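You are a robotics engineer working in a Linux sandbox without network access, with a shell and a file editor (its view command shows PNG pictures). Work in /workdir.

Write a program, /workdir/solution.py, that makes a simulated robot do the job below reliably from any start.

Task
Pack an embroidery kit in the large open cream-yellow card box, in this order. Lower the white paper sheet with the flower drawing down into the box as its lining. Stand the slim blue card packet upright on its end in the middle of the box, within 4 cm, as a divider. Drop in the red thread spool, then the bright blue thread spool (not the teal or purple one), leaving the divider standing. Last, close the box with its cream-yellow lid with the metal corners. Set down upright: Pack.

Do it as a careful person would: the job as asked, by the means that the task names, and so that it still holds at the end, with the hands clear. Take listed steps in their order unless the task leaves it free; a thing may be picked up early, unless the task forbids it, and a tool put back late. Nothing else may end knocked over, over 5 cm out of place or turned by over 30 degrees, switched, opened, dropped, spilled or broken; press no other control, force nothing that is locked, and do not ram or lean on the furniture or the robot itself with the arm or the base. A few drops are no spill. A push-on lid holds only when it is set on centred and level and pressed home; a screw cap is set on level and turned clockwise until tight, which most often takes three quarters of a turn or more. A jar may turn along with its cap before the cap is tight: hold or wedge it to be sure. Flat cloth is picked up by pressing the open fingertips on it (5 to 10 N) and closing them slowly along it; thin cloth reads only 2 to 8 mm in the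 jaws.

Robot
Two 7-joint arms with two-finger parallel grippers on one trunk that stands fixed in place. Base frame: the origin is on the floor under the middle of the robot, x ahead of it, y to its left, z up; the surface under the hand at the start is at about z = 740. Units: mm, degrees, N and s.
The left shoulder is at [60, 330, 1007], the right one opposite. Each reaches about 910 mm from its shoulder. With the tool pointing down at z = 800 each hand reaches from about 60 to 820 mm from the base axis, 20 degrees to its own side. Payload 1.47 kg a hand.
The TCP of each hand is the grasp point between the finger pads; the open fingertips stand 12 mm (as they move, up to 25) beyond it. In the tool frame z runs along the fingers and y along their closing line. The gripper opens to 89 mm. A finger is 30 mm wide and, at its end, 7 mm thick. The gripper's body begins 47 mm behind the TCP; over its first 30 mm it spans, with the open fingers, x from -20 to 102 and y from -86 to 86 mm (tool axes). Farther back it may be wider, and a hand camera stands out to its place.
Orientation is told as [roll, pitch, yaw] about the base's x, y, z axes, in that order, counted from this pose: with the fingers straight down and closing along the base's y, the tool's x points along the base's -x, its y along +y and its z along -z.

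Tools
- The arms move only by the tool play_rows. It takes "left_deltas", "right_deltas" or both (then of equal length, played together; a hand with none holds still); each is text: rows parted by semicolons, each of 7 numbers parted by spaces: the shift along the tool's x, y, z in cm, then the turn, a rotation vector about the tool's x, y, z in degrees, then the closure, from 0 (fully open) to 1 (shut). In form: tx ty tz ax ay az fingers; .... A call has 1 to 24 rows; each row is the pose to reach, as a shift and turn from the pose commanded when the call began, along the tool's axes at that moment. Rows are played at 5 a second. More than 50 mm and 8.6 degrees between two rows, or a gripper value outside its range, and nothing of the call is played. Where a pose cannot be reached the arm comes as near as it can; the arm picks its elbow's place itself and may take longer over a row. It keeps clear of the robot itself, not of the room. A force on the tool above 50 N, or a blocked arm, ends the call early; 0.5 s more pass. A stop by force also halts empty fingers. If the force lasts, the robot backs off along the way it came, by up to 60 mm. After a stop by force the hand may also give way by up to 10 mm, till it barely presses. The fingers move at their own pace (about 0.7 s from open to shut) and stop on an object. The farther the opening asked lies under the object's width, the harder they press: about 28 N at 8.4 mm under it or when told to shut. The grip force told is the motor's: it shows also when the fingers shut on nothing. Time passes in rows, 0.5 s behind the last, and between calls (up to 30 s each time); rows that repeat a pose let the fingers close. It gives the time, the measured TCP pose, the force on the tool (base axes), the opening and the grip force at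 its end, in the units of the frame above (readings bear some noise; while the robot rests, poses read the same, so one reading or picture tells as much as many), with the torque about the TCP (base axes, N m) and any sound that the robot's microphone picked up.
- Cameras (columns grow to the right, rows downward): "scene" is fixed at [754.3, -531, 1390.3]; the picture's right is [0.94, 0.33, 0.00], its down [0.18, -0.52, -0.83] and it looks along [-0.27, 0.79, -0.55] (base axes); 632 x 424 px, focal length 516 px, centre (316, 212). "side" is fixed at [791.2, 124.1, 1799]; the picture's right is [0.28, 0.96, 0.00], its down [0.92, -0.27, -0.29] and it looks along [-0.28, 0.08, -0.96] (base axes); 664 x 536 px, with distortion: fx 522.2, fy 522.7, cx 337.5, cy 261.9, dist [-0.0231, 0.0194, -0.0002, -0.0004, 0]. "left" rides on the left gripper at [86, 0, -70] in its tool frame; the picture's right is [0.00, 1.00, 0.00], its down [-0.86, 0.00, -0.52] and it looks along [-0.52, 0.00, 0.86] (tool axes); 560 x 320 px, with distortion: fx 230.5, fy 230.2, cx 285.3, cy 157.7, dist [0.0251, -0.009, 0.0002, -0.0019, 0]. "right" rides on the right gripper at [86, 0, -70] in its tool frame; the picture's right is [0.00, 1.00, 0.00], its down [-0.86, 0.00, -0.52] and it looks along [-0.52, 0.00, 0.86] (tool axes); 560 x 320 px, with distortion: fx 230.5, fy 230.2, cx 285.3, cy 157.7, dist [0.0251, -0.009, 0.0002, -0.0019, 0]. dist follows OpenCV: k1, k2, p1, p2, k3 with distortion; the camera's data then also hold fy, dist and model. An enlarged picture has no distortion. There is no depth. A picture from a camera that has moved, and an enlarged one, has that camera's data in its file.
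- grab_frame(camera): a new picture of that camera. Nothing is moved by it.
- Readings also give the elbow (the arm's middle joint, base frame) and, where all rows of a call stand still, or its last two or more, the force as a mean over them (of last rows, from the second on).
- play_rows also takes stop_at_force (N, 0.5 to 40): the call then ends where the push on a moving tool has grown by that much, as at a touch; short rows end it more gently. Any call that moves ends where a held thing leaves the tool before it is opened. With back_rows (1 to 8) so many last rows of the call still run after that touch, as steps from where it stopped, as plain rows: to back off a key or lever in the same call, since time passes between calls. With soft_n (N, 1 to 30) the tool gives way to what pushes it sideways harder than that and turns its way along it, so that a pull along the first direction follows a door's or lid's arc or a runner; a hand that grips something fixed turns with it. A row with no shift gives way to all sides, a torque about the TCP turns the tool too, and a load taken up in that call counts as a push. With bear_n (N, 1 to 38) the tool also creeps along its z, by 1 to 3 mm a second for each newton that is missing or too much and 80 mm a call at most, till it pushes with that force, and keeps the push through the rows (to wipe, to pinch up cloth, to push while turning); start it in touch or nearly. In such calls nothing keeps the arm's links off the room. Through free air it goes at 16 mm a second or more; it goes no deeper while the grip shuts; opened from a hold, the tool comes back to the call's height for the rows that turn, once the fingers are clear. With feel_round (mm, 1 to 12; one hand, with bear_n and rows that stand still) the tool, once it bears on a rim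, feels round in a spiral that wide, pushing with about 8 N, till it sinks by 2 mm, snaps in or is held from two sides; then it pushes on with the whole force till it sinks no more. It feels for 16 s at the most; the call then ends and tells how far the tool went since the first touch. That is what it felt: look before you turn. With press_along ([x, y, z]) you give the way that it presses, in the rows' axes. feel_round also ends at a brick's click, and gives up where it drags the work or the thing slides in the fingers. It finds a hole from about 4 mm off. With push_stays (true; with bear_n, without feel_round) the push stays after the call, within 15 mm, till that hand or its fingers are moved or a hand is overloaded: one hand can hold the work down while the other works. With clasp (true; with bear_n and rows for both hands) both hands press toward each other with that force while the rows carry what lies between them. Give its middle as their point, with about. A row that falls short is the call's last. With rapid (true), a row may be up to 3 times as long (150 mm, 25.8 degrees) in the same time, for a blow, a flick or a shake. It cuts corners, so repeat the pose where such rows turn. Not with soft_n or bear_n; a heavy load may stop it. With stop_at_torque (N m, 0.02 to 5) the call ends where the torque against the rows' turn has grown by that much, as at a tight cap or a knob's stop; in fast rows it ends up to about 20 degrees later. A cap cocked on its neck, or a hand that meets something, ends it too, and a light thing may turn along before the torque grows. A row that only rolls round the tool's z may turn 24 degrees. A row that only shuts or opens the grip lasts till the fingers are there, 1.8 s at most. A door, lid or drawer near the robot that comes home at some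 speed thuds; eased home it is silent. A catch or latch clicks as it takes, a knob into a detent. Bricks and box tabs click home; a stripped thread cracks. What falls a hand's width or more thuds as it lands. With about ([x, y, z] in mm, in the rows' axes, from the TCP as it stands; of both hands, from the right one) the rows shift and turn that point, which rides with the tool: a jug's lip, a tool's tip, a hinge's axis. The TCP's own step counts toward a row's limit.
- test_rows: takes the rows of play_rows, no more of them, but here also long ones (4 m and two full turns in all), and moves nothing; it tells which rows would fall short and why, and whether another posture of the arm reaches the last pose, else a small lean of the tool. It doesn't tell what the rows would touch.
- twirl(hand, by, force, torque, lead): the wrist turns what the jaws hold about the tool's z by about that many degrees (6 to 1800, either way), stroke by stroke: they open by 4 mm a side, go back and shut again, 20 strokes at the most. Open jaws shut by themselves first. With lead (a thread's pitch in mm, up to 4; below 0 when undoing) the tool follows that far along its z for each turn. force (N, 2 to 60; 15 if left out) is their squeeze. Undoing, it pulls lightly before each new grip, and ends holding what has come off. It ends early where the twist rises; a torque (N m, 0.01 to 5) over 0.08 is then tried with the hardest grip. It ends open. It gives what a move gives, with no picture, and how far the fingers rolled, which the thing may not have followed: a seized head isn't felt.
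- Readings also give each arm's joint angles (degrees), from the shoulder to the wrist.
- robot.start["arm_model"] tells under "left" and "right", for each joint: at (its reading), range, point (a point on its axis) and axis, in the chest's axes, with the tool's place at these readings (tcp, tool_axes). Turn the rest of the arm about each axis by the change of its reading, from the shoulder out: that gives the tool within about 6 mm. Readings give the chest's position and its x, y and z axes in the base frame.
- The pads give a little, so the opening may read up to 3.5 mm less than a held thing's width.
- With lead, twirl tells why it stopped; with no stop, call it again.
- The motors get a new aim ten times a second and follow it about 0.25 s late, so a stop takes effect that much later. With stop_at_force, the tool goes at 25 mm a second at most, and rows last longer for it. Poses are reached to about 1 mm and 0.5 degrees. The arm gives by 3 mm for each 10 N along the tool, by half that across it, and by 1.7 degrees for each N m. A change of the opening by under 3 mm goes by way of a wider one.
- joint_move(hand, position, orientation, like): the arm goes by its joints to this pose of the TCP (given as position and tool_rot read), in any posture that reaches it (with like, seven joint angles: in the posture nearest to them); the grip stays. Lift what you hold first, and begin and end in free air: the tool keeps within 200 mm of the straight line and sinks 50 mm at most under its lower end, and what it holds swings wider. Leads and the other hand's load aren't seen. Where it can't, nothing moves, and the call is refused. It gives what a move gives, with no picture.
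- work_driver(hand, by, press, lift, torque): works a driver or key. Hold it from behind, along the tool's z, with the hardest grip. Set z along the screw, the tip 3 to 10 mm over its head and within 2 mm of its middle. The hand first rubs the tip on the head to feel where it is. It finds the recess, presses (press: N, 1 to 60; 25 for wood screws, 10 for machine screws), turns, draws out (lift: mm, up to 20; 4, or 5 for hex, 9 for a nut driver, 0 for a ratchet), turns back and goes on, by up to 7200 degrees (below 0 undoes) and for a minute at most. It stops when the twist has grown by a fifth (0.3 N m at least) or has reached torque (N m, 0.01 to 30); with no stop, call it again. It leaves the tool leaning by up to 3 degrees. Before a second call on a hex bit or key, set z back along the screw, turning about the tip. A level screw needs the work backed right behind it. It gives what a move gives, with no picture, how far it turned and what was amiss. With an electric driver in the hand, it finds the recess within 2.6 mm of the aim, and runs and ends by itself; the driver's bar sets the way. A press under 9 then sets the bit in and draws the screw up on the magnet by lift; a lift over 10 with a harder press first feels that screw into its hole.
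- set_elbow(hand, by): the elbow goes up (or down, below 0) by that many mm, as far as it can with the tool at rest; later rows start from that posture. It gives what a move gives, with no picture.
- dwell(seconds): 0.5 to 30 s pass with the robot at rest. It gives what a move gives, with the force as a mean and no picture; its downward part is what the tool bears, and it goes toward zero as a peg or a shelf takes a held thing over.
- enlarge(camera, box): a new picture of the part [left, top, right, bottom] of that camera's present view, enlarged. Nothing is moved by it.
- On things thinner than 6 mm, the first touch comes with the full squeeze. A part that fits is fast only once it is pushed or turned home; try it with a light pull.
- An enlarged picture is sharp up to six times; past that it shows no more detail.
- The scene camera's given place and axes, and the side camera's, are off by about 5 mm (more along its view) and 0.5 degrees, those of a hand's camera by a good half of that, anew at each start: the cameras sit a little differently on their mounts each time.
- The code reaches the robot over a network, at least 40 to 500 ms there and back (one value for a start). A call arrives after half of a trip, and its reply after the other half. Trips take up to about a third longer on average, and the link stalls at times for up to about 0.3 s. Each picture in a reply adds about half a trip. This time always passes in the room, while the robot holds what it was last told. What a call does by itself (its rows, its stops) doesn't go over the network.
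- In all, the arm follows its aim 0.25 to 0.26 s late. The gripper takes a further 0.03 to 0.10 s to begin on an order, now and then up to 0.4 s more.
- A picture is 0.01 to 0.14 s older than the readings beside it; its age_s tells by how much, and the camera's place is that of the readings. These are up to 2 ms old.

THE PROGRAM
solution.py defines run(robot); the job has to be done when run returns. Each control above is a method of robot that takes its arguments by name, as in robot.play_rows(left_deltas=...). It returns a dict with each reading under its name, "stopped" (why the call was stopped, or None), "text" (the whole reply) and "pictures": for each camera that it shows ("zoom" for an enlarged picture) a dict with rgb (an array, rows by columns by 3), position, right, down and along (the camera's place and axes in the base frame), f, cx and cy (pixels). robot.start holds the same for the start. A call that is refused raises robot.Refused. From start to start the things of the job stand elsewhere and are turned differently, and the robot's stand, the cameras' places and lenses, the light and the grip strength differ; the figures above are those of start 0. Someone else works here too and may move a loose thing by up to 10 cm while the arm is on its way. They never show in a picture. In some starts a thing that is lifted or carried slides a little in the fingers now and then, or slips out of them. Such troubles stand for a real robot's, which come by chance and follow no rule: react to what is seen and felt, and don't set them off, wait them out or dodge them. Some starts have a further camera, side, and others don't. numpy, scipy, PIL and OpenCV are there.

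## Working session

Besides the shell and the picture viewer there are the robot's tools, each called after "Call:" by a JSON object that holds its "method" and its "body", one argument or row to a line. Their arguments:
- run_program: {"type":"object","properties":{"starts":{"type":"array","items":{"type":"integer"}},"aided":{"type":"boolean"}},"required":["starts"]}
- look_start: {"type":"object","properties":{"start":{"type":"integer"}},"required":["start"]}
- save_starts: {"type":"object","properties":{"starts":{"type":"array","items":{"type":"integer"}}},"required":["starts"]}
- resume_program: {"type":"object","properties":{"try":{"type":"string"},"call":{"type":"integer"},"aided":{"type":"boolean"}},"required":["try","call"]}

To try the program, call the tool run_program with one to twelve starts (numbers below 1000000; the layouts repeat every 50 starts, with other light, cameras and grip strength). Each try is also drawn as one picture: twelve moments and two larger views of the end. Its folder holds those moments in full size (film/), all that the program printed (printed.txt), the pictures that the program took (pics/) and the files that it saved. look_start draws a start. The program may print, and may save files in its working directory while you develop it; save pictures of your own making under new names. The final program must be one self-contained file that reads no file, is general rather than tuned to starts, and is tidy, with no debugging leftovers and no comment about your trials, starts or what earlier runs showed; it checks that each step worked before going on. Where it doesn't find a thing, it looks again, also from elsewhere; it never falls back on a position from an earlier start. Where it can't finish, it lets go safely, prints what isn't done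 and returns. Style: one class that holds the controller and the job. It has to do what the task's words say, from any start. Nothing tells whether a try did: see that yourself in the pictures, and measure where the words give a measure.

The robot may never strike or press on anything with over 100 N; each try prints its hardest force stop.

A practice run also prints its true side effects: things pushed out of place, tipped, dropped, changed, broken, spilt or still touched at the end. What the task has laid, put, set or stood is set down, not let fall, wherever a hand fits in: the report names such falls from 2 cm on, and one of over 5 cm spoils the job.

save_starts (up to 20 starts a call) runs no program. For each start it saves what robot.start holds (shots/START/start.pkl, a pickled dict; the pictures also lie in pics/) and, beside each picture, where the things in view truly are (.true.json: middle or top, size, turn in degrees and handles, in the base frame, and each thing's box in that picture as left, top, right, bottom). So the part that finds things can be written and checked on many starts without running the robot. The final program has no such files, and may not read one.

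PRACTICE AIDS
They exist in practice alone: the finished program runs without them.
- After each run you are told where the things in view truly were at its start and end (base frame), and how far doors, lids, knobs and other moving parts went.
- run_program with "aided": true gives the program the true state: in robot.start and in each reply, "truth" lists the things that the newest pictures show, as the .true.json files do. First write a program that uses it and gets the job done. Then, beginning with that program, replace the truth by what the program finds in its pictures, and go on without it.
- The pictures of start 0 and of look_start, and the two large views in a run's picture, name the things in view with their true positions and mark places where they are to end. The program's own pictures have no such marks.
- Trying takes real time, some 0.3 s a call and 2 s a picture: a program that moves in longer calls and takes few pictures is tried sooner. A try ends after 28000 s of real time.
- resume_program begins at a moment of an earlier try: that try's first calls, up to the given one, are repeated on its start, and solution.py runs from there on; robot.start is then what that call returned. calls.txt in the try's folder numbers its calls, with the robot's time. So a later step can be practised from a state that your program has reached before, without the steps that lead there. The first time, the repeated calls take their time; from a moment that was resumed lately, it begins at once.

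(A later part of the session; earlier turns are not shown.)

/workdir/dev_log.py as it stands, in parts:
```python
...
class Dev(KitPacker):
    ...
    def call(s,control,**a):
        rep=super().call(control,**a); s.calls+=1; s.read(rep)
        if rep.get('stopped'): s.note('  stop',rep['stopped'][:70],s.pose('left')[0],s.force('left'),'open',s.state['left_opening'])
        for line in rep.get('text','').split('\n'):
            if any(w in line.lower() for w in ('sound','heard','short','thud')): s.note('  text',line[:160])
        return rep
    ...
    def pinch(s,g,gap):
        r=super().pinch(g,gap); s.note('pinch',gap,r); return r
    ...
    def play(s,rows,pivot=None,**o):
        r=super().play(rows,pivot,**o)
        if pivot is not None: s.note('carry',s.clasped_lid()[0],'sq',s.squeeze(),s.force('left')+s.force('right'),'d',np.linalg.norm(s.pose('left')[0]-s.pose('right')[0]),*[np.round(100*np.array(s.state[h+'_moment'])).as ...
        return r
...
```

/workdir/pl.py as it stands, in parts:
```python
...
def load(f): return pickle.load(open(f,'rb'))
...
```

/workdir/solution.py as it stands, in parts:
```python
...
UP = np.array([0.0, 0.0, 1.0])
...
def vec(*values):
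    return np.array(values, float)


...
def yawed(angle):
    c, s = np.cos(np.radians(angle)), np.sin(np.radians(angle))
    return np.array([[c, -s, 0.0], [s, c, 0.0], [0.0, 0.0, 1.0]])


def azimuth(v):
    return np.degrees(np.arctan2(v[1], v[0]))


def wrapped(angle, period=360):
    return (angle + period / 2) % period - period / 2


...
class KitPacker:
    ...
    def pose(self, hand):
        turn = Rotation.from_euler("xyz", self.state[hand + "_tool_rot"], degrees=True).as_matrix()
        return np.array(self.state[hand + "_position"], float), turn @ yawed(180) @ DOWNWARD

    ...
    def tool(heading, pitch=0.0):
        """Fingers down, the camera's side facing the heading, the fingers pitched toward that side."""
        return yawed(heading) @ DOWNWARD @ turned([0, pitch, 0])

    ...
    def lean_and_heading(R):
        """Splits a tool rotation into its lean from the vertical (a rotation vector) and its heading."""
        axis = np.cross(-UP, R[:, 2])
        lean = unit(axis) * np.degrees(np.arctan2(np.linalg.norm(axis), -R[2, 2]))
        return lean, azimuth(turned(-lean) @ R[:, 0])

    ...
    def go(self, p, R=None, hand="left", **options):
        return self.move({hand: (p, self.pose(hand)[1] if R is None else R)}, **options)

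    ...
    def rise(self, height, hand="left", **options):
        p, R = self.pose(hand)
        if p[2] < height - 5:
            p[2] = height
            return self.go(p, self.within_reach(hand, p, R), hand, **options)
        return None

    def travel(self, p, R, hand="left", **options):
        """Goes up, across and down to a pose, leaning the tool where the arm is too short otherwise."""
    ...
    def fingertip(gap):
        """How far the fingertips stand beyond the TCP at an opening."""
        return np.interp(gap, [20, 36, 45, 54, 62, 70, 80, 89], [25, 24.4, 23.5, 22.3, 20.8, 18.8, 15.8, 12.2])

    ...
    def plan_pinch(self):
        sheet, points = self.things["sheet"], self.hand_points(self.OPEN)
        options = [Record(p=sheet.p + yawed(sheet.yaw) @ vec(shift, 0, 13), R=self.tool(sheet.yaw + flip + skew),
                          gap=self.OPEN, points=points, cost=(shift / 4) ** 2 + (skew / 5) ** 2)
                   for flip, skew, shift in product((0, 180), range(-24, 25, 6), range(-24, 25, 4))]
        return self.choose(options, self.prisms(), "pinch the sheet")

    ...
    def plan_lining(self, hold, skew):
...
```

Call:
{"method": "run_program", "body": {
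  "starts": [18,1],
  "aided": true
}}

```text
start 18: the program ran to its end; ended at 43 s after 39 calls; force stops 0; side effects: none; picture: runs/026_start18/film.png
truly, at the start (base frame, mm): pattern sheet middle [430.0, 300.0, 740.0]; cream storage box middle [697.0, 152.0, 802.0], turned -86.0 degrees; bead pack middle [313.0, 512.0, 795.0], turned -2.0 degrees; cream storage box top [697.0, 152.0, 744.0], turned -86.0 degrees; thread spool middle [400.0, 450.0, 755.0], turned -105.0 degrees; thread spool middle [400.0, 530.0, 755.0], turned -105.0 degrees; cream storage box lid middle [380.0, 0.0, 835.0], turned 0.0 degrees; archive box lid middle [380.0, 0.0, 806.0], turned 0.0 degrees; lint roller middle [560.0, 710.0, 766.0], turned -85.0 degrees; archive box middle [380.0, 0.0, 778.0], turned 0.0 degrees
truly, at the end (base frame, mm): pattern sheet middle [596.0, 518.0, 750.0]; cream storage box middle [697.0, 152.0, 802.0], turned -86.0 degrees; bead pack middle [313.0, 512.0, 795.0], turned -2.0 degrees; cream storage box top [697.0, 152.0, 744.0], turned -86.0 degrees; thread spool middle [400.0, 450.0, 755.0], turned -105.0 degrees; thread spool middle [400.0, 530.0, 755.0], turned -105.0 degrees; cream storage box lid middle [380.0, 0.0, 835.0], turned 0.0 degrees; archive box lid middle [380.0, 0.0, 806.0], turned 0.0 degrees; archive box middle [380.0, 0.0, 778.0], turned 0.0 degrees; lint roller middle [560.0, 710.0, 766.0], turned -85.0 degrees; embroidery hoop middle [773.0, 503.0, 744.0], turned 40.0 degrees; sponge middle [650.0, 660.0, 756.0]
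lifted open 32.7 z 990.9 top -7 corners [52. 28. 60.] [ 52. -28.  61.] [-53. -22.  61.] [-53.  22.  60.]
turned open 32.7 z 899.5 top -10 corners [-51.  24.  59.] [54. 27. 59.] [ 48. -26.  64.] [-56. -26.  56.]
34 open 32.7 z 899.9 top -9 corners [-51.  24.  60.] [54. 27. 60.] [ 49. -26.  64.] [-56. -26.  56.]
40 open 39.6 z 899.9 top -8 corners [-51.  33.  58.] [53. 36. 57.] [ 48. -36.  61.] [-56. -33.  54.]
46 open 45.6 z 899.9 top -7 corners [-51.  39.  56.] [54. 42. 54.] [ 48. -43.  58.] [-57. -38.  51.]
52 open 51.5 z 899.9 top -7 corners [ 7. 97. 53.] [ 56.  34. 107.] [-16. -46.  25.] [-49.  37.  47.]
58 open 57.4 z 900.0 top 135 corners [144. 298. 143.] [259. 208. 160.] [188. 133. 150.] [ 86. 214. 159.]
64 open 64.5 z 900.0 top 135 corners [144. 298. 142.] [259. 208. 160.] [188. 133. 151.] [ 86. 215. 159.]
70 open 70.2 z 900.0 top 135 corners [144. 298. 142.] [259. 208. 160.] [188. 133. 151.] [ 86. 215. 159.]
76 open 76.4 z 900.0 top 135 corners [144. 298. 142.] [259. 208. 160.] [188. 133. 151.] [ 86. 215. 159.]
82 open 81.9 z 900.0 top 135 corners [144. 298. 142.] [259. 208. 160.] [188. 133. 151.] [ 86. 215. 159.]
89 open 88.8 z 900.0 top 135 corners [144. 298. 142.] [259. 208. 160.] [188. 133. 151.] [ 86. 215. 159.]

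start 1: the program ran to its end; ended at 48 s after 40 calls; force stops 0; side effects: none; picture: runs/026_start1/film.png
truly, at the start (base frame, mm): pattern sheet middle [480.0, 250.0, 740.0]; cream storage box middle [729.0, 134.0, 802.0], turned 13.0 degrees; bead pack middle [428.0, 536.0, 795.0], turned 161.0 degrees; cream storage box top [729.0, 134.0, 744.0], turned 13.0 degrees; thread spool middle [450.0, 400.0, 755.0], turned -105.0 degrees; thread spool middle [450.0, 480.0, 755.0], turned -105.0 degrees; cream storage box lid middle [430.0, -50.0, 835.0], turned 0.0 degrees; archive box lid middle [430.0, -50.0, 806.0], turned 0.0 degrees; archive box middle [430.0, -50.0, 778.0], turned 0.0 degrees
truly, at the end (base frame, mm): pattern sheet middle [511.0, 185.0, 742.0]; cream storage box middle [729.0, 134.0, 802.0], turned 13.0 degrees; bead pack middle [428.0, 536.0, 795.0], turned 161.0 degrees; cream storage box top [729.0, 134.0, 744.0], turned 13.0 degrees; thread spool middle [450.0, 400.0, 755.0], turned -105.0 degrees; thread spool middle [450.0, 480.0, 755.0], turned -105.0 degrees; cream storage box lid middle [430.0, -50.0, 835.0], turned 0.0 degrees; archive box lid middle [430.0, -50.0, 806.0], turned 0.0 degrees; archive box middle [430.0, -50.0, 778.0], turned 0.0 degrees; lint roller middle [610.0, 660.0, 766.0], turned -85.0 degrees; embroidery hoop middle [823.0, 452.0, 744.0], turned 40.0 degrees; sponge middle [700.0, 610.0, 756.0]
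lifted open 31.4 z 990.9 top -11 corners [-40. -46.  67.] [-57.  32.  63.] [48. 24. 60.] [ 60. -35.  43.]
turned open 31.4 z 899.8 top -12 corners [ 57. -34.  48.] [-43. -46.  65.] [-53.  30.  65.] [51. 24. 58.]
34 open 31.4 z 899.9 top -12 corners [ 57. -34.  48.] [-43. -46.  65.] [-53.  31.  65.] [51. 24. 58.]
40 open 37.7 z 899.9 top -14 corners [ 37. -61.  85.] [-14.   3. -11.] [40. 48. 95.] [ 51. -35.  12.]
46 open 45.7 z 899.9 top -14 corners [ 33. -64.  87.] [  8. -38.  89.] [34. 53. 95.] [52. 41. -8.]
52 open 52.1 z 899.9 top 150 corners [ 53. -94. 160.] [ -4.  42. 160.] [ 93.  82. 160.] [150. -52. 160.]
58 open 58.1 z 899.9 top 150 corners [ 53. -94. 160.] [ -4.  42. 160.] [ 93.  82. 160.] [150. -52. 160.]
64 open 63.9 z 899.9 top 150 corners [ 53. -94. 160.] [ -4.  42. 160.] [ 93.  82. 160.] [150. -52. 160.]
70 open 70.0 z 899.9 top 150 corners [ 53. -94. 160.] [ -4.  42. 160.] [ 93.  82. 160.] [149. -52. 160.]
76 open 76.3 z 899.9 top 150 corners [ 53. -94. 160.] [ -4.  42. 160.] [ 93.  82. 160.] [149. -52. 160.]
82 open 82.2 z 899.9 top 150 corners [ 53. -94. 160.] [ -4.  42. 160.] [ 93.  82. 160.] [150. -52. 160.]
89 open 89.0 z 899.9 top 150 corners [ 53. -94. 160.] [ -4.  42. 160.] [ 93.  82. 160.] [149. -52. 160.]
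```

```bash
cd /workdir; python - <<'E'
import cv2,glob,numpy as np
rows=[]
for s in (18,1):
    ims=[cv2.resize(cv2.imread(f),(400,333)) for f in sorted(glob.glob('runs/026_start%d/z*.png'%s))[:2]]
    rows.append(np.hstack(ims))
cv2.imwrite('m.png',np.vstack(rows))
E
python - <<'E'
import pickle
d=pickle.load(open('/workdir/shots/0/start.pkl','rb'))
import json,glob
t=json.load(open(glob.glob('/workdir/shots/0/pics/*scene.true.json')[0]))
print([x for x in (t['things'] if isinstance(t,dict) else t) if 'sheet' in x['name']])
E
grep -h -A5 "plan lower the sheet" runs/0{19,20,25}_*/log.txt | grep "TRUE sheet" | awk '{print $2,$5,$6,$7,$8,$9,$10,$11}' | awk 'NR%4==1' | head -0
for f in runs/0{19,20,25}_*/log.txt; do echo $(echo $f | cut -c6-16) $(sed -n '/pinch [0-9]* True/,/lined/p' $f | grep "TRUE \(sheet\|box\)" | sed 's/.*TRUE \(.\)[a-z]* \[ *\([0-9.]*\) *\([-0-9.]*\) *\([0-9]*\)\. *\] \([-0-9]*\).* tilt \([0-9]*\).*/\1:\4,\5°,h\6/'); done
```

```text
[{'name': 'pattern sheet', 'centre': [480.0, 300.0, 740.0], 'corners': [[538.0, 230.0, 740.0], [527.0, 377.0, 740.0], [422.0, 370.0, 740.0], [433.0, 222.0, 740.0]], 'top_z': 741.0, 'box': [302, 214, 357, 262]}]
019_start14 s:926,3°,h72 s:890,3°,h74 s:771,3°,h74 s:744,1°,h69 s:740,83°,h9
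019_start2/ s:941,-0°,h64 s:901,0°,h65 s:783,0°,h65 s:744,1°,h68 s:744,0°,h8
019_start30 s:927,1°,h87 s:891,1°,h87 s:771,1°,h87 s:744,85°,h69 s:744,3°,h6
020_start0/ s:924,0°,h75 s:890,-0°,h74 s:771,-0°,h74 s:745,1°,h68 s:744,4°,h35 s:744,3°,h41
020_start1/ s:887,64°,h121 s:851,65°,h120 s:744,76°,h107 s:744,21°,h74 s:740,74°,h21 b:802,7°,h0
020_start20 s:932,12°,h73 s:898,12°,h72 s:780,12°,h71 s:744,12°,h70 s:744,13°,h8
020_start23 s:921,3°,h80 s:886,3°,h81 s:769,3°,h81 s:744,3°,h72 s:744,85°,h8
020_start39 s:928,72°,h72 s:1072,72°,h63 s:929,71°,h72 s:889,72°,h73 s:772,72°,h73 s:744,70°,h70 s:744,78°,h15
020_start5/ s:938,4°,h66 s:896,4°,h73 s:777,4°,h71 s:745,5°,h68 s:744,4°,h7
020_start7/ s:932,1°,h70 s:892,1°,h70 s:773,1°,h71 s:744,-0°,h69 s:740,11°,h9
020_start9/ s:926,5°,h81 s:944,6°,h66 s:910,7°,h66 s:789,6°,h67 s:744,7°,h71 s:744,12°,h5
025_start10 s:925,-1°,h73 s:893,-1°,h70 s:772,-1°,h70 s:744,0°,h69 s:744,-0°,h11
025_start11 s:930,1°,h71 s:895,1°,h71 s:777,1°,h71 s:745,0°,h68 s:744,1°,h8
025_start12 s:926,-0°,h76 s:887,-0°,h77 s:767,-0°,h77 s:744,1°,h70 s:744,7°,h19 b:802,-1°,h0
025_start13 s:934,3°,h71 s:896,2°,h71 s:778,3°,h71 s:744,4°,h69 s:744,4°,h9
025_start15 s:932,6°,h72 s:895,6°,h72 s:778,6°,h72 s:744,4°,h70 s:744,86°,h17 b:802,-176°,h0
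025_start16 s:930,0°,h71 s:894,0°,h71 s:776,0°,h72 s:745,1°,h68 s:744,3°,h10
025_start17 s:930,-1°,h71 s:896,-0°,h72 s:780,-1°,h71 s:744,1°,h67 s:740,4°,h18
025_start18 s:931,11°,h68 s:898,9°,h69 s:780,9°,h69 s:744,8°,h69 s:740,68°,h58 b:803,-90°,h0
025_start3/ s:923,86°,h75 s:888,86°,h76 s:770,86°,h76 s:744,85°,h68 s:744,85°,h9
025_start4/ s:934,5°,h75 s:899,7°,h74 s:776,5°,h75 s:744,92°,h72 s:744,3°,h12
025_start6/ s:931,0°,h71 s:903,0°,h68 s:785,0°,h67 s:745,0°,h68 s:744,3°,h7
025_start8/ s:929,-1°,h69 s:894,-1°,h70 s:777,-1°,h69 s:744,-0°,h68 s:744,0°,h16
```

View /workdir/m.png

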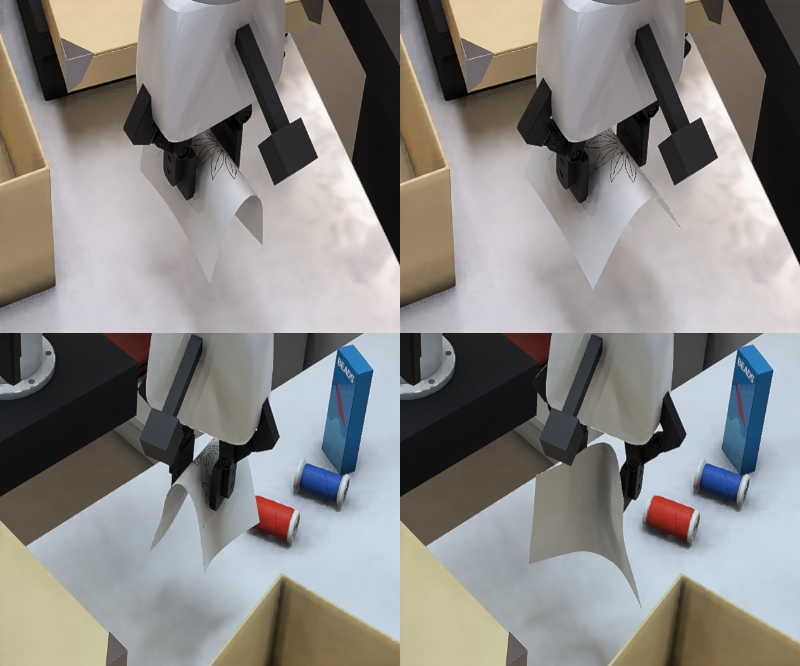

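```bash
cd /workdir; for r in 013 014 015 016 017; do echo == $r; ls runs/${r}_start5 | tr '\n' ' ' | cut -c1-100; echo; cut -c1-170 runs/${r}_start5/printed.txt | tail -14; done; ls *.py | tr '\n' ' '
```

```text
== 013
calls.txt film film.png log.txt pics printed.txt solution.py v01_x_side.pkl 

  File "<frozen runpy>", line 203, in _run_module_as_main
  File "<frozen runpy>", line 88, in _run_code
  File "solution.py", line 693, in run
    d.spot(['lid','box'],'x','side')
    ~~~~~~^^^^^^^^^^^^^^^^^^^^^^^^^^
  File "solution.py", line 676, in spot
    s.note('look',tag,cam,'call',s.calls,s.pose(h)[0],'open',s.state[h+'_opening'],'q',np.round(s.state[h+'_joint angles']).astype(int))
                                         ~~~~~~^^^
  File "solution.py", line 89, in pose
    turn = Rotation.from_euler("xyz", self.state[hand + "_tool_rot"], degrees=True).as_matrix()
                                      ~~~~~~~~~~^^^^^^^^^^^^^^^^^^^^
KeyError: 'side_tool_rot'
== 014
calls.txt film film.png log.txt pics printed.txt solution.py v01_x_side.pkl v02_x_side.pkl v03_x_sid

 211.1    TRUE lid [432. -50. 909.] 0.0 tilt 0
 211.1 carry [432.  -49.6 893.1] [-0.  -0.6 -0.9] 14.7 [ 0.2 -0.3 -0.7] 352.2 None
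 213.8    TRUE lid [556.  24. 909.] 0.0 tilt 0
 213.8 carry [556.8  24.6 894.2] [0.6 0.5 0.7] 14.5 [-1.3  0.  -1.2] 352.5 None
 216.7    TRUE lid [671.  93. 892.] 0.0 tilt 7
 216.7   stop stopped in row 10 (right hand): the held thing left the tool; the commanded pose is now th [639.4 270.5 921.3] [-1.3  1.8 -1.2] open 63.7
 216.7 carry [671.2  94.2 893.4] [-9.4 -3.8 -0.6] 1.9 [-1.1 -0.1 -1.9] 353.2 stopped in row 10 (right hand): the held thing left the tool; the commanded pose is now the m
 216.7 look x side call 6 [639.4 270.5 921.3] open 63.7 q [  34   30  -47   97   55   73 -123]
 216.7 look x side call 7 [639.4 270.5 921.3] open 63.7 q [  34   30  -47   97   55   73 -123]
 216.7 look x side call 8 [639.4 270.5 921.3] open 63.7 q [  34   30  -47   97   55   73 -123]
 216.7 look x side call 9 [639.4 270.5 921.3] open 63.7 q [  34   30  -47   97   55   73 -123]
 216.7 look x side call 10 [639.4 270.5 921.3] open 63.7 q [  34   30  -47   97   55   73 -123]
 216.7 look x side call 11 [639.4 270.5 921.3] open 63.7 q [  34   30  -47   97   55   73 -123]

== 015
calls.txt film film.png log.txt pics printed.txt solution.py v01_x_side.pkl 

212.0 [432. -49. 910.] 0 [([0.0, 15.5, -0.3], [0.18, 0.03, -0.19], 64.8, 2.5), ([-0.9, -15.7, -0.3], [-0.22, 0.05, 0.24], 65.0, 2.8)] None
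214.6 [441. -49. 910.] 0 [([-0.8, 15.8, -1.0], [0.17, -0.01, -0.21], 64.8, 2.6), ([0.1, -16.0, -0.5], [-0.21, 0.05, 0.24], 65.0, 2.7)] None
217.1 [431. -49. 910.] 0 [([-0.1, 15.1, -0.8], [0.22, 0.08, -0.23], 64.8, 2.2), ([-0.3, -14.7, -0.3], [-0.17, 0.0, 0.28], 65.0, 2.6)] None
219.9 [442. -49. 910.] 0 [([-0.4, 16.3, -0.5], [0.21, -0.08, -0.21], 64.2, 1.5), ([-0.6, -15.8, 0.2], [-0.16, 0.1, 0.19], 65.3, 3.5)] None
222.6 [432. -49. 909.] 0 [([-0.7, 15.8, -0.3], [0.16, -0.02, -0.22], 64.2, 1.9), ([0.8, -16.5, -0.5], [-0.17, 0.09, 0.21], 65.3, 3.1)] None
225.2 [442. -49. 910.] 0 [([0.6, 16.2, -0.4], [0.15, 0.12, -0.19], 65.1, 2.8), ([0.4, -16.3, -0.5], [-0.21, -0.11, 0.23], 64.7, 2.1)] None
227.7 [431. -49. 910.] 0 [([-0.4, 15.2, -1.1], [0.18, 0.03, -0.21], 65.1, 3.2), ([0.4, -16.9, -0.7], [-0.21, 0.0, 0.21], 64.7, 2.6)] None
230.4 [442. -49. 910.] 0 [([-0.4, 15.4, -0.2], [0.22, -0.03, -0.12], 64.5, 1.6), ([-0.2, -16.5, -0.8], [-0.17, 0.08, 0.18], 64.7, 3.0)] None
== 016
calls.txt film film.png log.txt pics printed.txt solution.py v01_x_side.pkl 

216.0 [529.   9. 910.] 0 [([-0.5, 27.3, -0.8], -0.47, 66.0), ([0.7, -27.0, -0.6], 0.47, 66.2)] None
217.9 [562.  27. 909.] 0 [([-1.2, 27.2, 0.0], -0.68, 66.0), ([-0.2, -25.9, -0.9], 0.55, 66.2)] None
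219.9 [595.  47. 910.] 1 [([0.4, 28.4, -0.5], -0.61, 66.0), ([0.8, -27.8, -0.8], 0.59, 66.2)] None
221.8 [628.  65. 910.] 1 [([0.6, 27.9, -1.1], -0.5, 66.0), ([-0.2, -28.1, -0.9], 0.59, 66.6)] None
223.8 [662.  85. 910.] 1 [([1.6, 26.1, -0.3], -0.14, 66.2), ([-0.5, -27.3, 0.1], 0.61, 66.6)] None
225.7 [694. 104. 910.] 1 [([1.9, 27.7, -0.4], -0.03, 66.2), ([-1.0, -26.5, -0.3], 0.47, 66.7)] None
227.7 [728. 123. 911.] 2 [([1.8, 27.8, -0.6], 0.14, 66.2), ([-2.0, -27.2, -0.4], 0.53, 67.3)] None
229.7 [760. 142. 910.] 1 [([1.2, 29.0, -0.9], 0.26, 66.2), ([-1.9, -28.2, -0.1], 0.44, 67.3)] None
237.3 [598.  47. 911.] 2 [([1.8, 29.6, -0.6], 0.11, 66.5), ([-2.6, -28.5, -1.3], 0.27, 67.3)] None
244.9 [436. -49. 911.] 2 [([2.8, 29.3, -0.8], 0.65, 66.2), ([-1.3, -28.8, -0.9], 0.13, 67.5)] None
260.4 [761. 142. 911.] 2 [([1.8, 29.0, -1.4], 0.24, 66.6), ([-1.1, -28.2, 1.1], 0.25, 67.6)] None
== 017
calls.txt film film.png log.txt pics printed.txt solution.py v01_x_side.pkl 

219.4 [555.  23. 910.] 0 [([0.5, 14.2], -0.32, [56, 3, -52, 127, 42, 52, -113]), ([1.0, -14.7], 0.27, [32, 3, -21, 127, 41, 47, -107])] None
222.2 [433. -49. 909.] 0 [([-0.5, 16.0], -0.21, [54, -23, -33, 152, 24, 35, -88]), ([-0.1, -17.0], 0.19, [25, -24, -22, 152, 28, 47, -105])] None
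225.0 [556.  23. 909.] 0 [([0.4, 15.9], -0.33, [55, 3, -51, 127, 42, 52, -114]), ([0.5, -15.0], 0.29, [32, 3, -20, 127, 40, 47, -106])] None
226.4 [594.  46. 909.] 0 [([-0.7, 14.6], -0.33, [49, 13, -50, 118, 48, 60, -120]), ([0.3, -14.9], 0.15, [32, 10, -19, 117, 42, 49, -105])] None
227.8 [621.  63. 910.] 0 [([0.8, 15.1], -0.28, [44, 19, -49, 112, 51, 64, -122]), ([0.0, -15.2], 0.31, [31, 16, -18, 110, 43, 51, -104])] None
228.9 [646.  77. 910.] 0 [([0.6, 14.4], -0.25, [38, 24, -48, 105, 53, 68, -123]), ([0.2, -14.9], 0.28, [30, 21, -18, 103, 43, 53, -102])] None
230.2 [672.  91. 909.] 0 [([0.4, 17.2], -0.34, [33, 30, -46, 98, 55, 72, -124]), ([0.1, -15.7], 0.37, [29, 26, -17, 96, 43, 54, -100])] None
231.6 [699. 107. 910.] 1 [([0.6, 14.9], -0.24, [27, 36, -44, 89, 56, 76, -124]), ([-0.5, -15.0], 0.3, [28, 32, -16, 87, 43, 56, -98])] None
232.8 [723. 123. 909.] 0 [([0.4, 15.6], -0.31, [22, 40, -42, 81, 57, 79, -123]), ([0.6, -15.8], 0.3, [27, 38, -15, 78, 42, 59, -95])] None
234.1 [756. 142. 909.] 1 [([0.8, 16.5], -0.09, [14, 47, -40, 68, 59, 83, -120]), ([0.1, -16.1], 0.41, [25, 47, -14, 62, 41, 64, -90])] None
236.8 [634.  69. 909.] 1 [([0.1, 16.7], -0.29, [37, 20, -44, 109, 49, 64, -121]), ([-0.4, -16.5], 0.28, [27, 18, -14, 108, 43, 50, -103])] None
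239.6 [515.  -1. 910.] 1 [([-0.9, 17.1], -0.2, [48, -7, -38, 136, 36, 45, -107]), ([1.1, -17.6], 0.16, [26, -6, -16, 136, 37, 46, -106])] None
242.4 [633.  69. 910.] 1 [([1.0, 16.0], -0.27, [35, 20, -41, 109, 50, 64, -121]), ([0.2, -15.7], 0.28, [26, 18, -13, 108, 41, 50, -101])] None
245.2 [756. 143. 909.] 1 [([0.6, 17.1], -0.14, [12, 46, -35, 69, 55, 81, -119]), ([-0.5, -15.9], 0.36, [23, 47, -10, 62, 38, 63, -89])] None
base.py dev_aided.py dev_log.py dev_x1.py ed.py exp1.py exp2.py exp3.py exp4.py exp5.py exp6.py exp7.py exp8.py kin.py mont.py mv.py p1.py p10.py p11.py p12.py p2.py p3.py p4.py p5.py p6.py p7.py p8.py p9.py ph.py pl.py q1.py q2.py q3.py q4.py show.py sm.py solution.py startid.py summ.py sv.py t1.py t2.py t3.py t4.py t5.py t6.py tile.py x1.py x2.py x3.py 
```

```bash
cd /workdir; cat > x3.py <<'E'

def run(robot):
    d=Dev(robot); np.set_printoptions(precision=0,suppress=True,linewidth=200)
    d.things=dict(d.truth); d.tolerance=2; b0=d.truth['box']; out=[]
    def rep(tag):
        t=d.raw['sheet']; p,R=d.pose('left'); C=np.array(t['corners']); c=(C-p)@R; y=np.sort(c[:,1])
        out.append('%s z%d h%d span %d/%d/%d/%d'%(tag,C[:,2].min()-744,t['top_z']-744,*y))
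    g=d.plan_pinch(); d.travel(g.p+UP*100,g.R,gap=89); d.pinch(g,56); d.carrying='sheet'
    sheet, heading = d.things["sheet"], azimuth(g.R[:, 0]); hold = (sheet.p - g.p) @ yawed(heading) * vec(1, 1, 0)
    pl=d.plan_lining(hold,sheet.yaw-heading); R=pl.R
    d.travel(vec(*pl.p[:2],990),R,step=25); d.go(vec(*pl.p[:2],830),R,step=15); rep('hang')
    at=lambda z,gap:(vec(*pl.p[:2],744+z-R[2,2]*d.fingertip(gap)+15*abs(R[2,0])),R,gap)
    d.play({'left':[at(z,34) for z in np.linspace(60,35,6)]}); rep('touch')
    d.play({'left':[at(z,gap) for z,gap in zip(np.linspace(35,31,5),np.linspace(34,43,5))]}); rep('splay')
    d.play({'left':[at(z,gap) for z,gap in zip(np.linspace(31,2,11),np.linspace(43,50,11))][1:]},stop_at_force=4); rep('down')
    d.play({'left':[at(2,gap) for gap in np.linspace(50,68,7)[1:]]},stop_at_force=4); rep('68')
    d.play({'left':[at(2,gap) for gap in np.linspace(68,89,8)[1:]]},stop_at_force=4); rep('89')
    d.go(d.pose('left')[0]+UP*25,step=4); rep('up'); d.rise(990); rep('end')
    print('pitch %d'%np.linalg.norm(d.lean_and_heading(R)[0]),' | '.join(out),'| box',d.truth['box'].p-b0.p,'sheet',(d.truth['sheet'].p-b0.p)@b0.R)
E
cat src/*.py dev_log.py x3.py > solution.py
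```

```text
(no output)
```

Call:
{"method": "run_program", "body": {
  "starts": [18,1,17,7],
  "aided": true
}}

```text
start 18: the program ran to its end; ended at 46 s after 19 calls; force stops 0; side effects: none; picture: runs/027_start18/film.png
truly, at the start (base frame, mm): pattern sheet middle [430.0, 300.0, 740.0]; cream storage box middle [697.0, 152.0, 802.0], turned -86.0 degrees; bead pack middle [313.0, 512.0, 795.0], turned -2.0 degrees; cream storage box top [697.0, 152.0, 744.0], turned -86.0 degrees; thread spool middle [400.0, 450.0, 755.0], turned -105.0 degrees; thread spool middle [400.0, 530.0, 755.0], turned -105.0 degrees; cream storage box lid middle [380.0, 0.0, 835.0], turned 0.0 degrees; archive box lid middle [380.0, 0.0, 806.0], turned 0.0 degrees; lint roller middle [560.0, 710.0, 766.0], turned -85.0 degrees; archive box middle [380.0, 0.0, 778.0], turned 0.0 degrees
truly, at the end (base frame, mm): pattern sheet middle [683.0, 162.0, 750.0]; cream storage box middle [695.0, 151.0, 802.0], turned -86.0 degrees; bead pack middle [313.0, 512.0, 795.0], turned -2.0 degrees; cream storage box top [695.0, 151.0, 744.0], turned -86.0 degrees; thread spool middle [400.0, 450.0, 755.0], turned -105.0 degrees; thread spool middle [400.0, 530.0, 755.0], turned -105.0 degrees; cream storage box lid middle [380.0, 0.0, 835.0], turned 0.0 degrees; teal iron dial middle [946.0, 102.0, 830.0], turned to 0.0 degrees (shut 0.0, open 270.0); teal iron middle [946.0, 102.0, 824.0], turned 82.0 degrees; thread spool middle [920.0, 300.0, 768.0], turned -90.0 degrees; teal iron rest middle [945.0, 100.0, 746.0], turned -90.0 degrees; bobbin middle [875.0, 355.0, 746.0], turned -90.0 degrees; archive box lid middle [380.0, 0.0, 806.0], turned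 0.0 degrees; bobbin middle [865.0, 400.0, 746.0], turned -90.0 degrees; thread spool middle [940.0, 355.0, 768.0], turned -90.0 degrees; thread spool middle [925.0, 410.0, 768.0], turned -90.0 degrees
truly, parts that move: teal iron dial turns from 0 (shut) to 270 (open) degrees: 0 at the start, 0 to 0 on the way, 0 at the end
pitch 5 hang z30 h100 span -25/-20/18/19 | touch z0 h70 span -24/-20/18/21 | splay z2 h68 span -35/-30/28/34 | down z0 h55 span -49/-26/26/44 | 68 z0 h59 span -63/-33/28/66 | 89 z0 h50 span -67/-50/45/67 | up z4 h24 span -59/-59/78/88 | end z4 h24 span -60/-60/76/87 | box [-2. -1.  0.] sheet [-10. -12. -54.]

start 1: the program ran to its end; ended at 48 s after 21 calls; force stops 0; side effects: none; picture: runs/027_start1/film.png
truly, at the start (base frame, mm): pattern sheet middle [480.0, 250.0, 740.0]; cream storage box middle [729.0, 134.0, 802.0], turned 13.0 degrees; bead pack middle [428.0, 536.0, 795.0], turned 161.0 degrees; cream storage box top [729.0, 134.0, 744.0], turned 13.0 degrees; thread spool middle [450.0, 400.0, 755.0], turned -105.0 degrees; thread spool middle [450.0, 480.0, 755.0], turned -105.0 degrees; cream storage box lid middle [430.0, -50.0, 835.0], turned 0.0 degrees; archive box lid middle [430.0, -50.0, 806.0], turned 0.0 degrees; archive box middle [430.0, -50.0, 778.0], turned 0.0 degrees
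truly, at the end (base frame, mm): pattern sheet middle [719.0, 138.0, 748.0]; cream storage box middle [729.0, 134.0, 802.0], turned 13.0 degrees; bead pack middle [428.0, 536.0, 795.0], turned 161.0 degrees; cream storage box top [729.0, 134.0, 744.0], turned 13.0 degrees; thread spool middle [450.0, 400.0, 755.0], turned -105.0 degrees; thread spool middle [450.0, 480.0, 755.0], turned -105.0 degrees; cream storage box lid middle [430.0, -50.0, 835.0], turned 0.0 degrees; archive box lid middle [430.0, -50.0, 806.0], turned 0.0 degrees; teal iron dial middle [996.0, 52.0, 830.0], turned to 0.0 degrees (shut 0.0, open 270.0); archive box middle [430.0, -50.0, 778.0], turned 0.0 degrees; teal iron middle [996.0, 52.0, 824.0], turned 82.0 degrees; thread spool middle [970.0, 250.0, 768.0], turned -90.0 degrees; bobbin middle [925.0, 305.0, 746.0], turned -90.0 degrees; teal iron rest middle [995.0, 50.0, 746.0], turned -90.0 degrees; bobbin middle [915.0, 350.0, 746.0], turned -90.0 degrees; thread spool middle [990.0, 305.0, 768.0], turned -90.0 degrees
truly, parts that move: teal iron dial turns from 0 (shut) to 270 (open) degrees: 0 at the start, 0 to 0 on the way, 0 at the end
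pitch 5 hang z20 h107 span -49/-33/20/31 | touch z0 h79 span -34/-32/26/57 | splay z0 h74 span -62/-40/36/62 | down z0 h9 span -79/-74/67/70 | 68 z0 h10 span -83/-77/64/68 | 89 z0 h12 span -83/-75/64/69 | up z0 h15 span -82/-74/63/69 | end z0 h15 span -85/-77/60/67 | box [0. 0. 0.] sheet [ -8.   6. -58.]

start 17: the program ran to its end; ended at 48 s after 19 calls; force stops 0; side effects: none; picture: runs/027_start17/film.png
truly, at the start (base frame, mm): pattern sheet middle [430.0, 250.0, 740.0]; cream storage box middle [669.0, 181.0, 802.0], turned -1.0 degrees; bead pack middle [630.0, 438.0, 795.0], turned -158.0 degrees; cream storage box top [669.0, 181.0, 744.0], turned -1.0 degrees; thread spool middle [400.0, 400.0, 755.0], turned -105.0 degrees; thread spool middle [400.0, 480.0, 755.0], turned -105.0 degrees; cream storage box lid middle [380.0, -50.0, 835.0], turned 0.0 degrees; archive box lid middle [380.0, -50.0, 806.0], turned 0.0 degrees; lint roller middle [560.0, 660.0, 766.0], turned -85.0 degrees; archive box middle [380.0, -50.0, 778.0], turned 0.0 degrees; sponge middle [650.0, 610.0, 756.0]
truly, at the end (base frame, mm): pattern sheet middle [660.0, 181.0, 750.0]; cream storage box middle [669.0, 181.0, 802.0], turned -1.0 degrees; bead pack middle [630.0, 438.0, 795.0], turned -158.0 degrees; cream storage box top [669.0, 181.0, 744.0], turned -1.0 degrees; thread spool middle [400.0, 400.0, 755.0], turned -105.0 degrees; thread spool middle [400.0, 480.0, 755.0], turned -105.0 degrees; cream storage box lid middle [380.0, -50.0, 835.0], turned 0.0 degrees; bobbin middle [875.0, 305.0, 746.0], turned -90.0 degrees; thread spool middle [920.0, 250.0, 768.0], turned -90.0 degrees; teal iron dial middle [946.0, 52.0, 830.0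], turned to 0.0 degrees (shut 0.0, open 270.0); archive box lid middle [380.0, -50.0, 806.0], turned 0.0 degrees; bobbin middle [865.0, 350.0, 746.0], turned -90.0 degrees; teal iron middle [946.0, 52.0, 824.0], turned 82.0 degrees; thread spool middle [940.0, 305.0, 768.0], turned -90.0 degrees; embroidery hoop middle [773.0, 452.0, 744.0], turned 40.0 degrees; thread spool middle [925.0, 360.0, 768.0], turned -90.0 degrees
truly, parts that move: teal iron dial turns from 0 (shut) to 270 (open) degrees: 0 at the start, 0 to 0 on the way, 0 at the end
pitch 5 hang z28 h97 span -24/-18/22/27 | touch z1 h70 span -24/-18/22/28 | splay z1 h65 span -34/-32/29/36 | down z0 h52 span -70/-36/32/64 | 68 z0 h43 span -73/-51/48/66 | 89 z0 h14 span -75/-70/72/73 | up z0 h18 span -75/-70/70/71 | end z0 h18 span -72/-67/73/74 | box [0. 0. 0.] sheet [-10.   0. -58.]

start 7: the program ran to its end; ended at 44 s after 19 calls; force stops 0; side effects: none; picture: runs/027_start7/film.png
truly, at the start (base frame, mm): pattern sheet middle [480.0, 250.0, 740.0]; cream storage box middle [740.0, 170.0, 802.0], turned 0.0 degrees; bead pack middle [561.0, 188.0, 795.0], turned -39.0 degrees; cream storage box top [740.0, 170.0, 744.0], turned 0.0 degrees; thread spool middle [450.0, 400.0, 755.0], turned -105.0 degrees; thread spool middle [450.0, 480.0, 755.0], turned -105.0 degrees; cream storage box lid middle [430.0, -50.0, 835.0], turned 0.0 degrees; archive box lid middle [430.0, -50.0, 806.0], turned 0.0 degrees; archive box middle [430.0, -50.0, 778.0], turned 0.0 degrees
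truly, at the end (base frame, mm): pattern sheet middle [733.0, 170.0, 747.0]; cream storage box middle [740.0, 170.0, 802.0], turned 0.0 degrees; bead pack middle [562.0, 188.0, 795.0], turned -40.0 degrees; cream storage box top [740.0, 170.0, 744.0], turned 0.0 degrees; thread spool middle [450.0, 400.0, 755.0], turned -105.0 degrees; thread spool middle [450.0, 480.0, 755.0], turned -105.0 degrees; cream storage box lid middle [430.0, -50.0, 835.0], turned 0.0 degrees; archive box lid middle [430.0, -50.0, 806.0], turned 0.0 degrees; archive box middle [430.0, -50.0, 778.0], turned 0.0 degrees; teal iron dial middle [996.0, 52.0, 830.0], turned to 0.0 degrees (shut 0.0, open 270.0); thread spool middle [970.0, 250.0, 768.0], turned -90.0 degrees; bobbin middle [925.0, 305.0, 746.0], turned -90.0 degrees; teal iron middle [996.0, 52.0, 824.0], turned 82.0 degrees; bobbin middle [915.0, 350.0, 746.0], turned -90.0 degrees; thread spool middle [990.0, 305.0, 768.0], turned -90.0 degrees; thread spool middle [975.0, 360.0, 768.0], turned -90.0 degrees
truly, parts that move: teal iron dial turns from 0 (shut) to 270 (open) degrees: 0 at the start, 0 to 0 on the way, 0 at the end
pitch 5 hang z18 h98 span -28/-21/23/26 | touch z0 h68 span -28/-22/26/26 | splay z1 h64 span -36/-33/37/38 | down z0 h53 span -48/-24/37/52 | 68 z0 h56 span -59/-31/41/68 | 89 z0 h47 span -63/-49/58/73 | up z0 h10 span -74/-70/71/75 | end z0 h10 span -75/-71/70/74 | box [0. 0. 0.] sheet [ -7.   0. -58.]
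```

```bash
cd /workdir; cat > x3.py <<'E'

def run(robot):
    d=Dev(robot); np.set_printoptions(precision=0,suppress=True,linewidth=200)
    d.things=dict(d.truth); d.tolerance=2; out=[]
    def rep(tag,base=740):
        t=d.raw['sheet']; p,R=d.pose('left'); C=np.array(t['corners']); c=(C-p)@R; y=np.sort(c[:,1])
        out.append('%s z%d..%d h%d %d/%d/%d/%d'%(tag,C[:,2].min()-base,C[:,2].max()-base,t['top_z']-base,*y))
    def pic(n):
        p,R=d.pose('left'); s=robot.start['pictures']['scene']; l=np.array([s['right'],s['down'],s['along']])@(p-UP*25-s['position']); u=l[:2]/l[2]*s['f']+[s['cx'],s['cy']]
        cv2.imwrite('z%s.png'%n,d.call('enlarge',camera='scene',box=[int(u[0]-60),int(u[1]-50),int(u[0]+60),int(u[1]+50)])['pictures']['zoom']['rgb'][:,:,::-1])
    for n,(g0,g1,g2) in enumerate(((80,56,44),(80,50,36),(72,46,36),(80,44,28))):
        s=d.truth['sheet']; R=d.tool(wrapped(s.yaw,180)+90); out=[]
        at=lambda z,gap:(vec(*s.p[:2],740+z+d.fingertip(gap)),R,gap)
        d.travel(at(60,g0)[0],R,gap=g0); d.go(at(6,g0)[0],R,step=15); d.go(at(-12,g0)[0],R,step=3,stop_at_force=3)
        p,Q=d.pose('left'); d.play({'left':[(p,Q,g0)]*2},bear_n=8); p,Q=d.pose('left')
        d.play({"left": [(p + UP * (d.fingertip(g) - d.fingertip(g0)), Q, g) for g in np.linspace(g0, g1, 11)[1:]]}, bear_n=8); rep('pinch'); pic('%da'%n)
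        d.play({'left':[at(z,np.interp(z,[0,12],[g1,g2])) for z in (1,3,6,9,12,18,26,40,60)]}); rep('lift',800); pic('%db'%n)
        d.go(at(60,g2)[0]+vec(0,60,60),d.tool(azimuth(R[:,0])-50),step=25); d.go(at(60,g2)[0],R,step=25); rep('back',800)
        d.play({'left':[at(z,g2) for z in np.linspace(60,14,6)[1:]]}); rep('touch')
        d.play({'left':[at(np.interp(gap,[g2,60,89],[14,5,2]),gap) for gap in np.linspace(g2,89,16)[1:]]},stop_at_force=4); rep('89'); 
        d.go(d.pose('left')[0]+UP*25,step=4); rep('up'); d.call('dwell',seconds=8); d.call('grab_frame',camera='left'); rep('end')
        print(g0,g1,g2,' | '.join(out))
E
cat src/*.py dev_log.py x3.py > solution.py
```

```text
(no output)
```

Call:
{"method": "run_program", "body": {
  "starts": [18,1],
  "aided": true
}}

```text
start 18: the program ran to its end; ended at 127 s after 61 calls; force stops 0; side effects: none; picture: runs/028_start18/film.png
truly, at the start (base frame, mm): pattern sheet middle [430.0, 300.0, 740.0]; cream storage box middle [697.0, 152.0, 802.0], turned -86.0 degrees; bead pack middle [313.0, 512.0, 795.0], turned -2.0 degrees; cream storage box top [697.0, 152.0, 744.0], turned -86.0 degrees; thread spool middle [400.0, 450.0, 755.0], turned -105.0 degrees; thread spool middle [400.0, 530.0, 755.0], turned -105.0 degrees; cream storage box lid middle [380.0, 0.0, 835.0], turned 0.0 degrees; archive box lid middle [380.0, 0.0, 806.0], turned 0.0 degrees; lint roller middle [560.0, 710.0, 766.0], turned -85.0 degrees; archive box middle [380.0, 0.0, 778.0], turned 0.0 degrees
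truly, at the end (base frame, mm): pattern sheet middle [424.0, 303.0, 749.0]; cream storage box middle [697.0, 152.0, 802.0], turned -86.0 degrees; bead pack middle [313.0, 512.0, 795.0], turned -2.0 degrees; cream storage box top [697.0, 152.0, 744.0], turned -86.0 degrees; thread spool middle [400.0, 450.0, 755.0], turned -105.0 degrees; thread spool middle [400.0, 530.0, 755.0], turned -105.0 degrees; cream storage box lid middle [380.0, 0.0, 835.0], turned 0.0 degrees; archive box middle [380.0, 0.0, 778.0], turned 0.0 degrees; archive box lid middle [380.0, 0.0, 806.0], turned 0.0 degrees; lint roller middle [560.0, 710.0, 766.0], turned -85.0 degrees; embroidery hoop middle [773.0, 503.0, 744.0], turned 40.0 degrees; sponge middle [650.0, 660.0, 756.0]
80 56 44 pinch z0..0 h1 -59/-58/45/46 | lift z-60..-60 h-59 -53/-53/51/51 | back z-60..-60 h-59 -54/-54/50/51 | touch z0..0 h1 -53/-53/51/51 | 89 z0..0 h1 -53/-52/51/52 | up z0..0 h1 -53/-52/51/52 | end z0..0 h1 -53/-52/51/52
80 50 36 pinch z0..0 h24 -38/-38/37/37 | lift z-60..-60 h-44 -49/-48/50/51 | back z-60..-60 h-44 -51/-50/48/50 | touch z0..0 h16 -52/-51/47/48 | 89 z0..0 h14 -50/-50/50/51 | up z0..0 h16 -49/-49/50/50 | end z0..0 h16 -49/-49/50/50
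72 46 36 pinch z0..0 h24 -40/-39/35/36 | lift z-60..-60 h-45 -56/-47/44/52 | back z-60..-60 h-44 -56/-47/42/52 | touch z0..0 h16 -58/-50/41/49 | 89 z0..0 h13 -57/-49/44/51 | up z0..0 h16 -57/-49/42/50 | end z0..0 h16 -57/-49/42/50
80 44 28 pinch z0..0 h26 -32/-32/31/34 | lift z-14..-13 h33 -28/-21/20/25 | back z-14..-11 h35 -28/-20/20/26 | touch z2..4 h51 -28/-21/21/25 | 89 z0..0 h25 -49/-46/44/46 | up z0..0 h25 -49/-45/44/46 | end z0..0 h25 -50/-45/43/46

start 1: the program ran to its end; ended at 151 s after 64 calls; force stops 0; side effects: none; picture: runs/028_start1/film.png
truly, at the start (base frame, mm): pattern sheet middle [480.0, 250.0, 740.0]; cream storage box middle [729.0, 134.0, 802.0], turned 13.0 degrees; bead pack middle [428.0, 536.0, 795.0], turned 161.0 degrees; cream storage box top [729.0, 134.0, 744.0], turned 13.0 degrees; thread spool middle [450.0, 400.0, 755.0], turned -105.0 degrees; thread spool middle [450.0, 480.0, 755.0], turned -105.0 degrees; cream storage box lid middle [430.0, -50.0, 835.0], turned 0.0 degrees; archive box lid middle [430.0, -50.0, 806.0], turned 0.0 degrees; archive box middle [430.0, -50.0, 778.0], turned 0.0 degrees
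truly, at the end (base frame, mm): pattern sheet middle [490.0, 235.0, 755.0]; cream storage box middle [729.0, 134.0, 802.0], turned 13.0 degrees; bead pack middle [428.0, 536.0, 795.0], turned 161.0 degrees; cream storage box top [729.0, 134.0, 744.0], turned 13.0 degrees; thread spool middle [450.0, 400.0, 755.0], turned -105.0 degrees; thread spool middle [450.0, 480.0, 755.0], turned -105.0 degrees; cream storage box lid middle [430.0, -50.0, 835.0], turned 0.0 degrees; archive box lid middle [430.0, -50.0, 806.0], turned 0.0 degrees; archive box middle [430.0, -50.0, 778.0], turned 0.0 degrees; embroidery hoop middle [823.0, 452.0, 744.0], turned 40.0 degrees; lint roller middle [610.0, 660.0, 766.0], turned -85.0 degrees; sponge middle [700.0, 610.0, 756.0]; bobbin middle [915.0, 350.0, 746.0], turned -90.0 degrees; bobbin middle [925.0, 305.0, 746.0], turned -90.0 degrees
80 56 44 pinch z0..0 h23 -40/-39/38/41 | lift z-60..-60 h-51 -51/-51/51/53 | back z-60..-60 h-51 -53/-53/49/51 | touch z0..0 h9 -55/-55/47/48 | 89 z0..0 h8 -55/-54/47/49 | up z0..0 h9 -55/-54/48/49 | end z0..0 h9 -55/-54/47/49
80 50 36 pinch z0..0 h24 -36/-36/37/38 | lift z-60..-60 h-49 -52/-50/50/52 | back z-60..-60 h-46 -54/-52/46/48 | touch z0..0 h14 -52/-51/48/50 | 89 z0..0 h14 -50/-49/50/51 | up z0..0 h14 -52/-51/49/49 | end z0..0 h14 -52/-51/49/50
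72 46 36 pinch z0..0 h24 -38/-38/37/38 | lift z-60..-57 h-47 -69/6/18/93 | back z-60..-57 h-47 -74/1/13/88 | touch z0..3 h13 -72/3/15/90 | 89 z0..3 h8 -66/16/19/102 | up z0..3 h13 -65/19/19/102 | end z0..3 h13 -65/19/19/102
80 44 28 pinch z0..1 h34 -56/-55/48/63 | lift z-43..-8 h34 -28/-21/18/20 | back z-40..-6 h36 -28/-21/18/20 | touch z0..0 h54 -49/-38/18/36 | 89 z0..2 h18 -80/-77/58/62 | up z0..4 h36 -77/-74/51/56 | end z0..4 h36 -77/-74/51/56
```

```bash
cd /workdir; cat > x3.py <<'E'

def run(robot):
    d=Dev(robot); np.set_printoptions(precision=0,suppress=True,linewidth=200)
    d.things=dict(d.truth); d.tolerance=2; b0=d.truth['box']; out=[]
    def rep(tag):
        t=d.raw['sheet']; p,R=d.pose('left'); C=np.array(t['corners']); c=(C-p)@R; y=np.sort(c[:,1])
        out.append('%s z%d h%d %d/%d/%d/%d'%(tag,C[:,2].min()-744,t['top_z']-744,*y))
    g=d.plan_pinch(); d.travel(g.p+UP*100,g.R,gap=89); d.pinch(g,56); d.carrying='sheet'
    sheet, heading = d.things["sheet"], azimuth(g.R[:, 0]); hold = (sheet.p - g.p) @ yawed(heading) * vec(1, 1, 0)
    pl=d.plan_lining(hold,sheet.yaw-heading); R=pl.R
    d.travel(vec(*pl.p[:2],990),R,step=25); d.go(vec(*pl.p[:2],830),R,step=15); rep('hang')
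    at=lambda z,gap:(vec(*pl.p[:2],744+z-R[2,2]*d.fingertip(gap)+15*abs(R[2,0])),R,gap)
    d.play({'left':[at(z,34) for z in np.linspace(60,35,6)]}); rep('touch')
    path=lambda gap:at(np.interp(gap,[34,42,60,80,89],[35,31,17,3,1.5]),gap)
    for a,b in ((34,50),(50,63),(63,76),(76,89)):
        d.play({'left':[path(gap) for gap in np.linspace(a,b,5)[1:]]},stop_at_force=4); rep(str(b))
    d.go(d.pose('left')[0]+UP*25,step=4); rep('up'); d.rise(990); rep('end')
    print('pitch %d'%np.linalg.norm(d.lean_and_heading(R)[0]),' | '.join(out),'| box',d.truth['box'].p-b0.p)
E
cat src/*.py dev_log.py x3.py > solution.py
```

```text
(no output)
```

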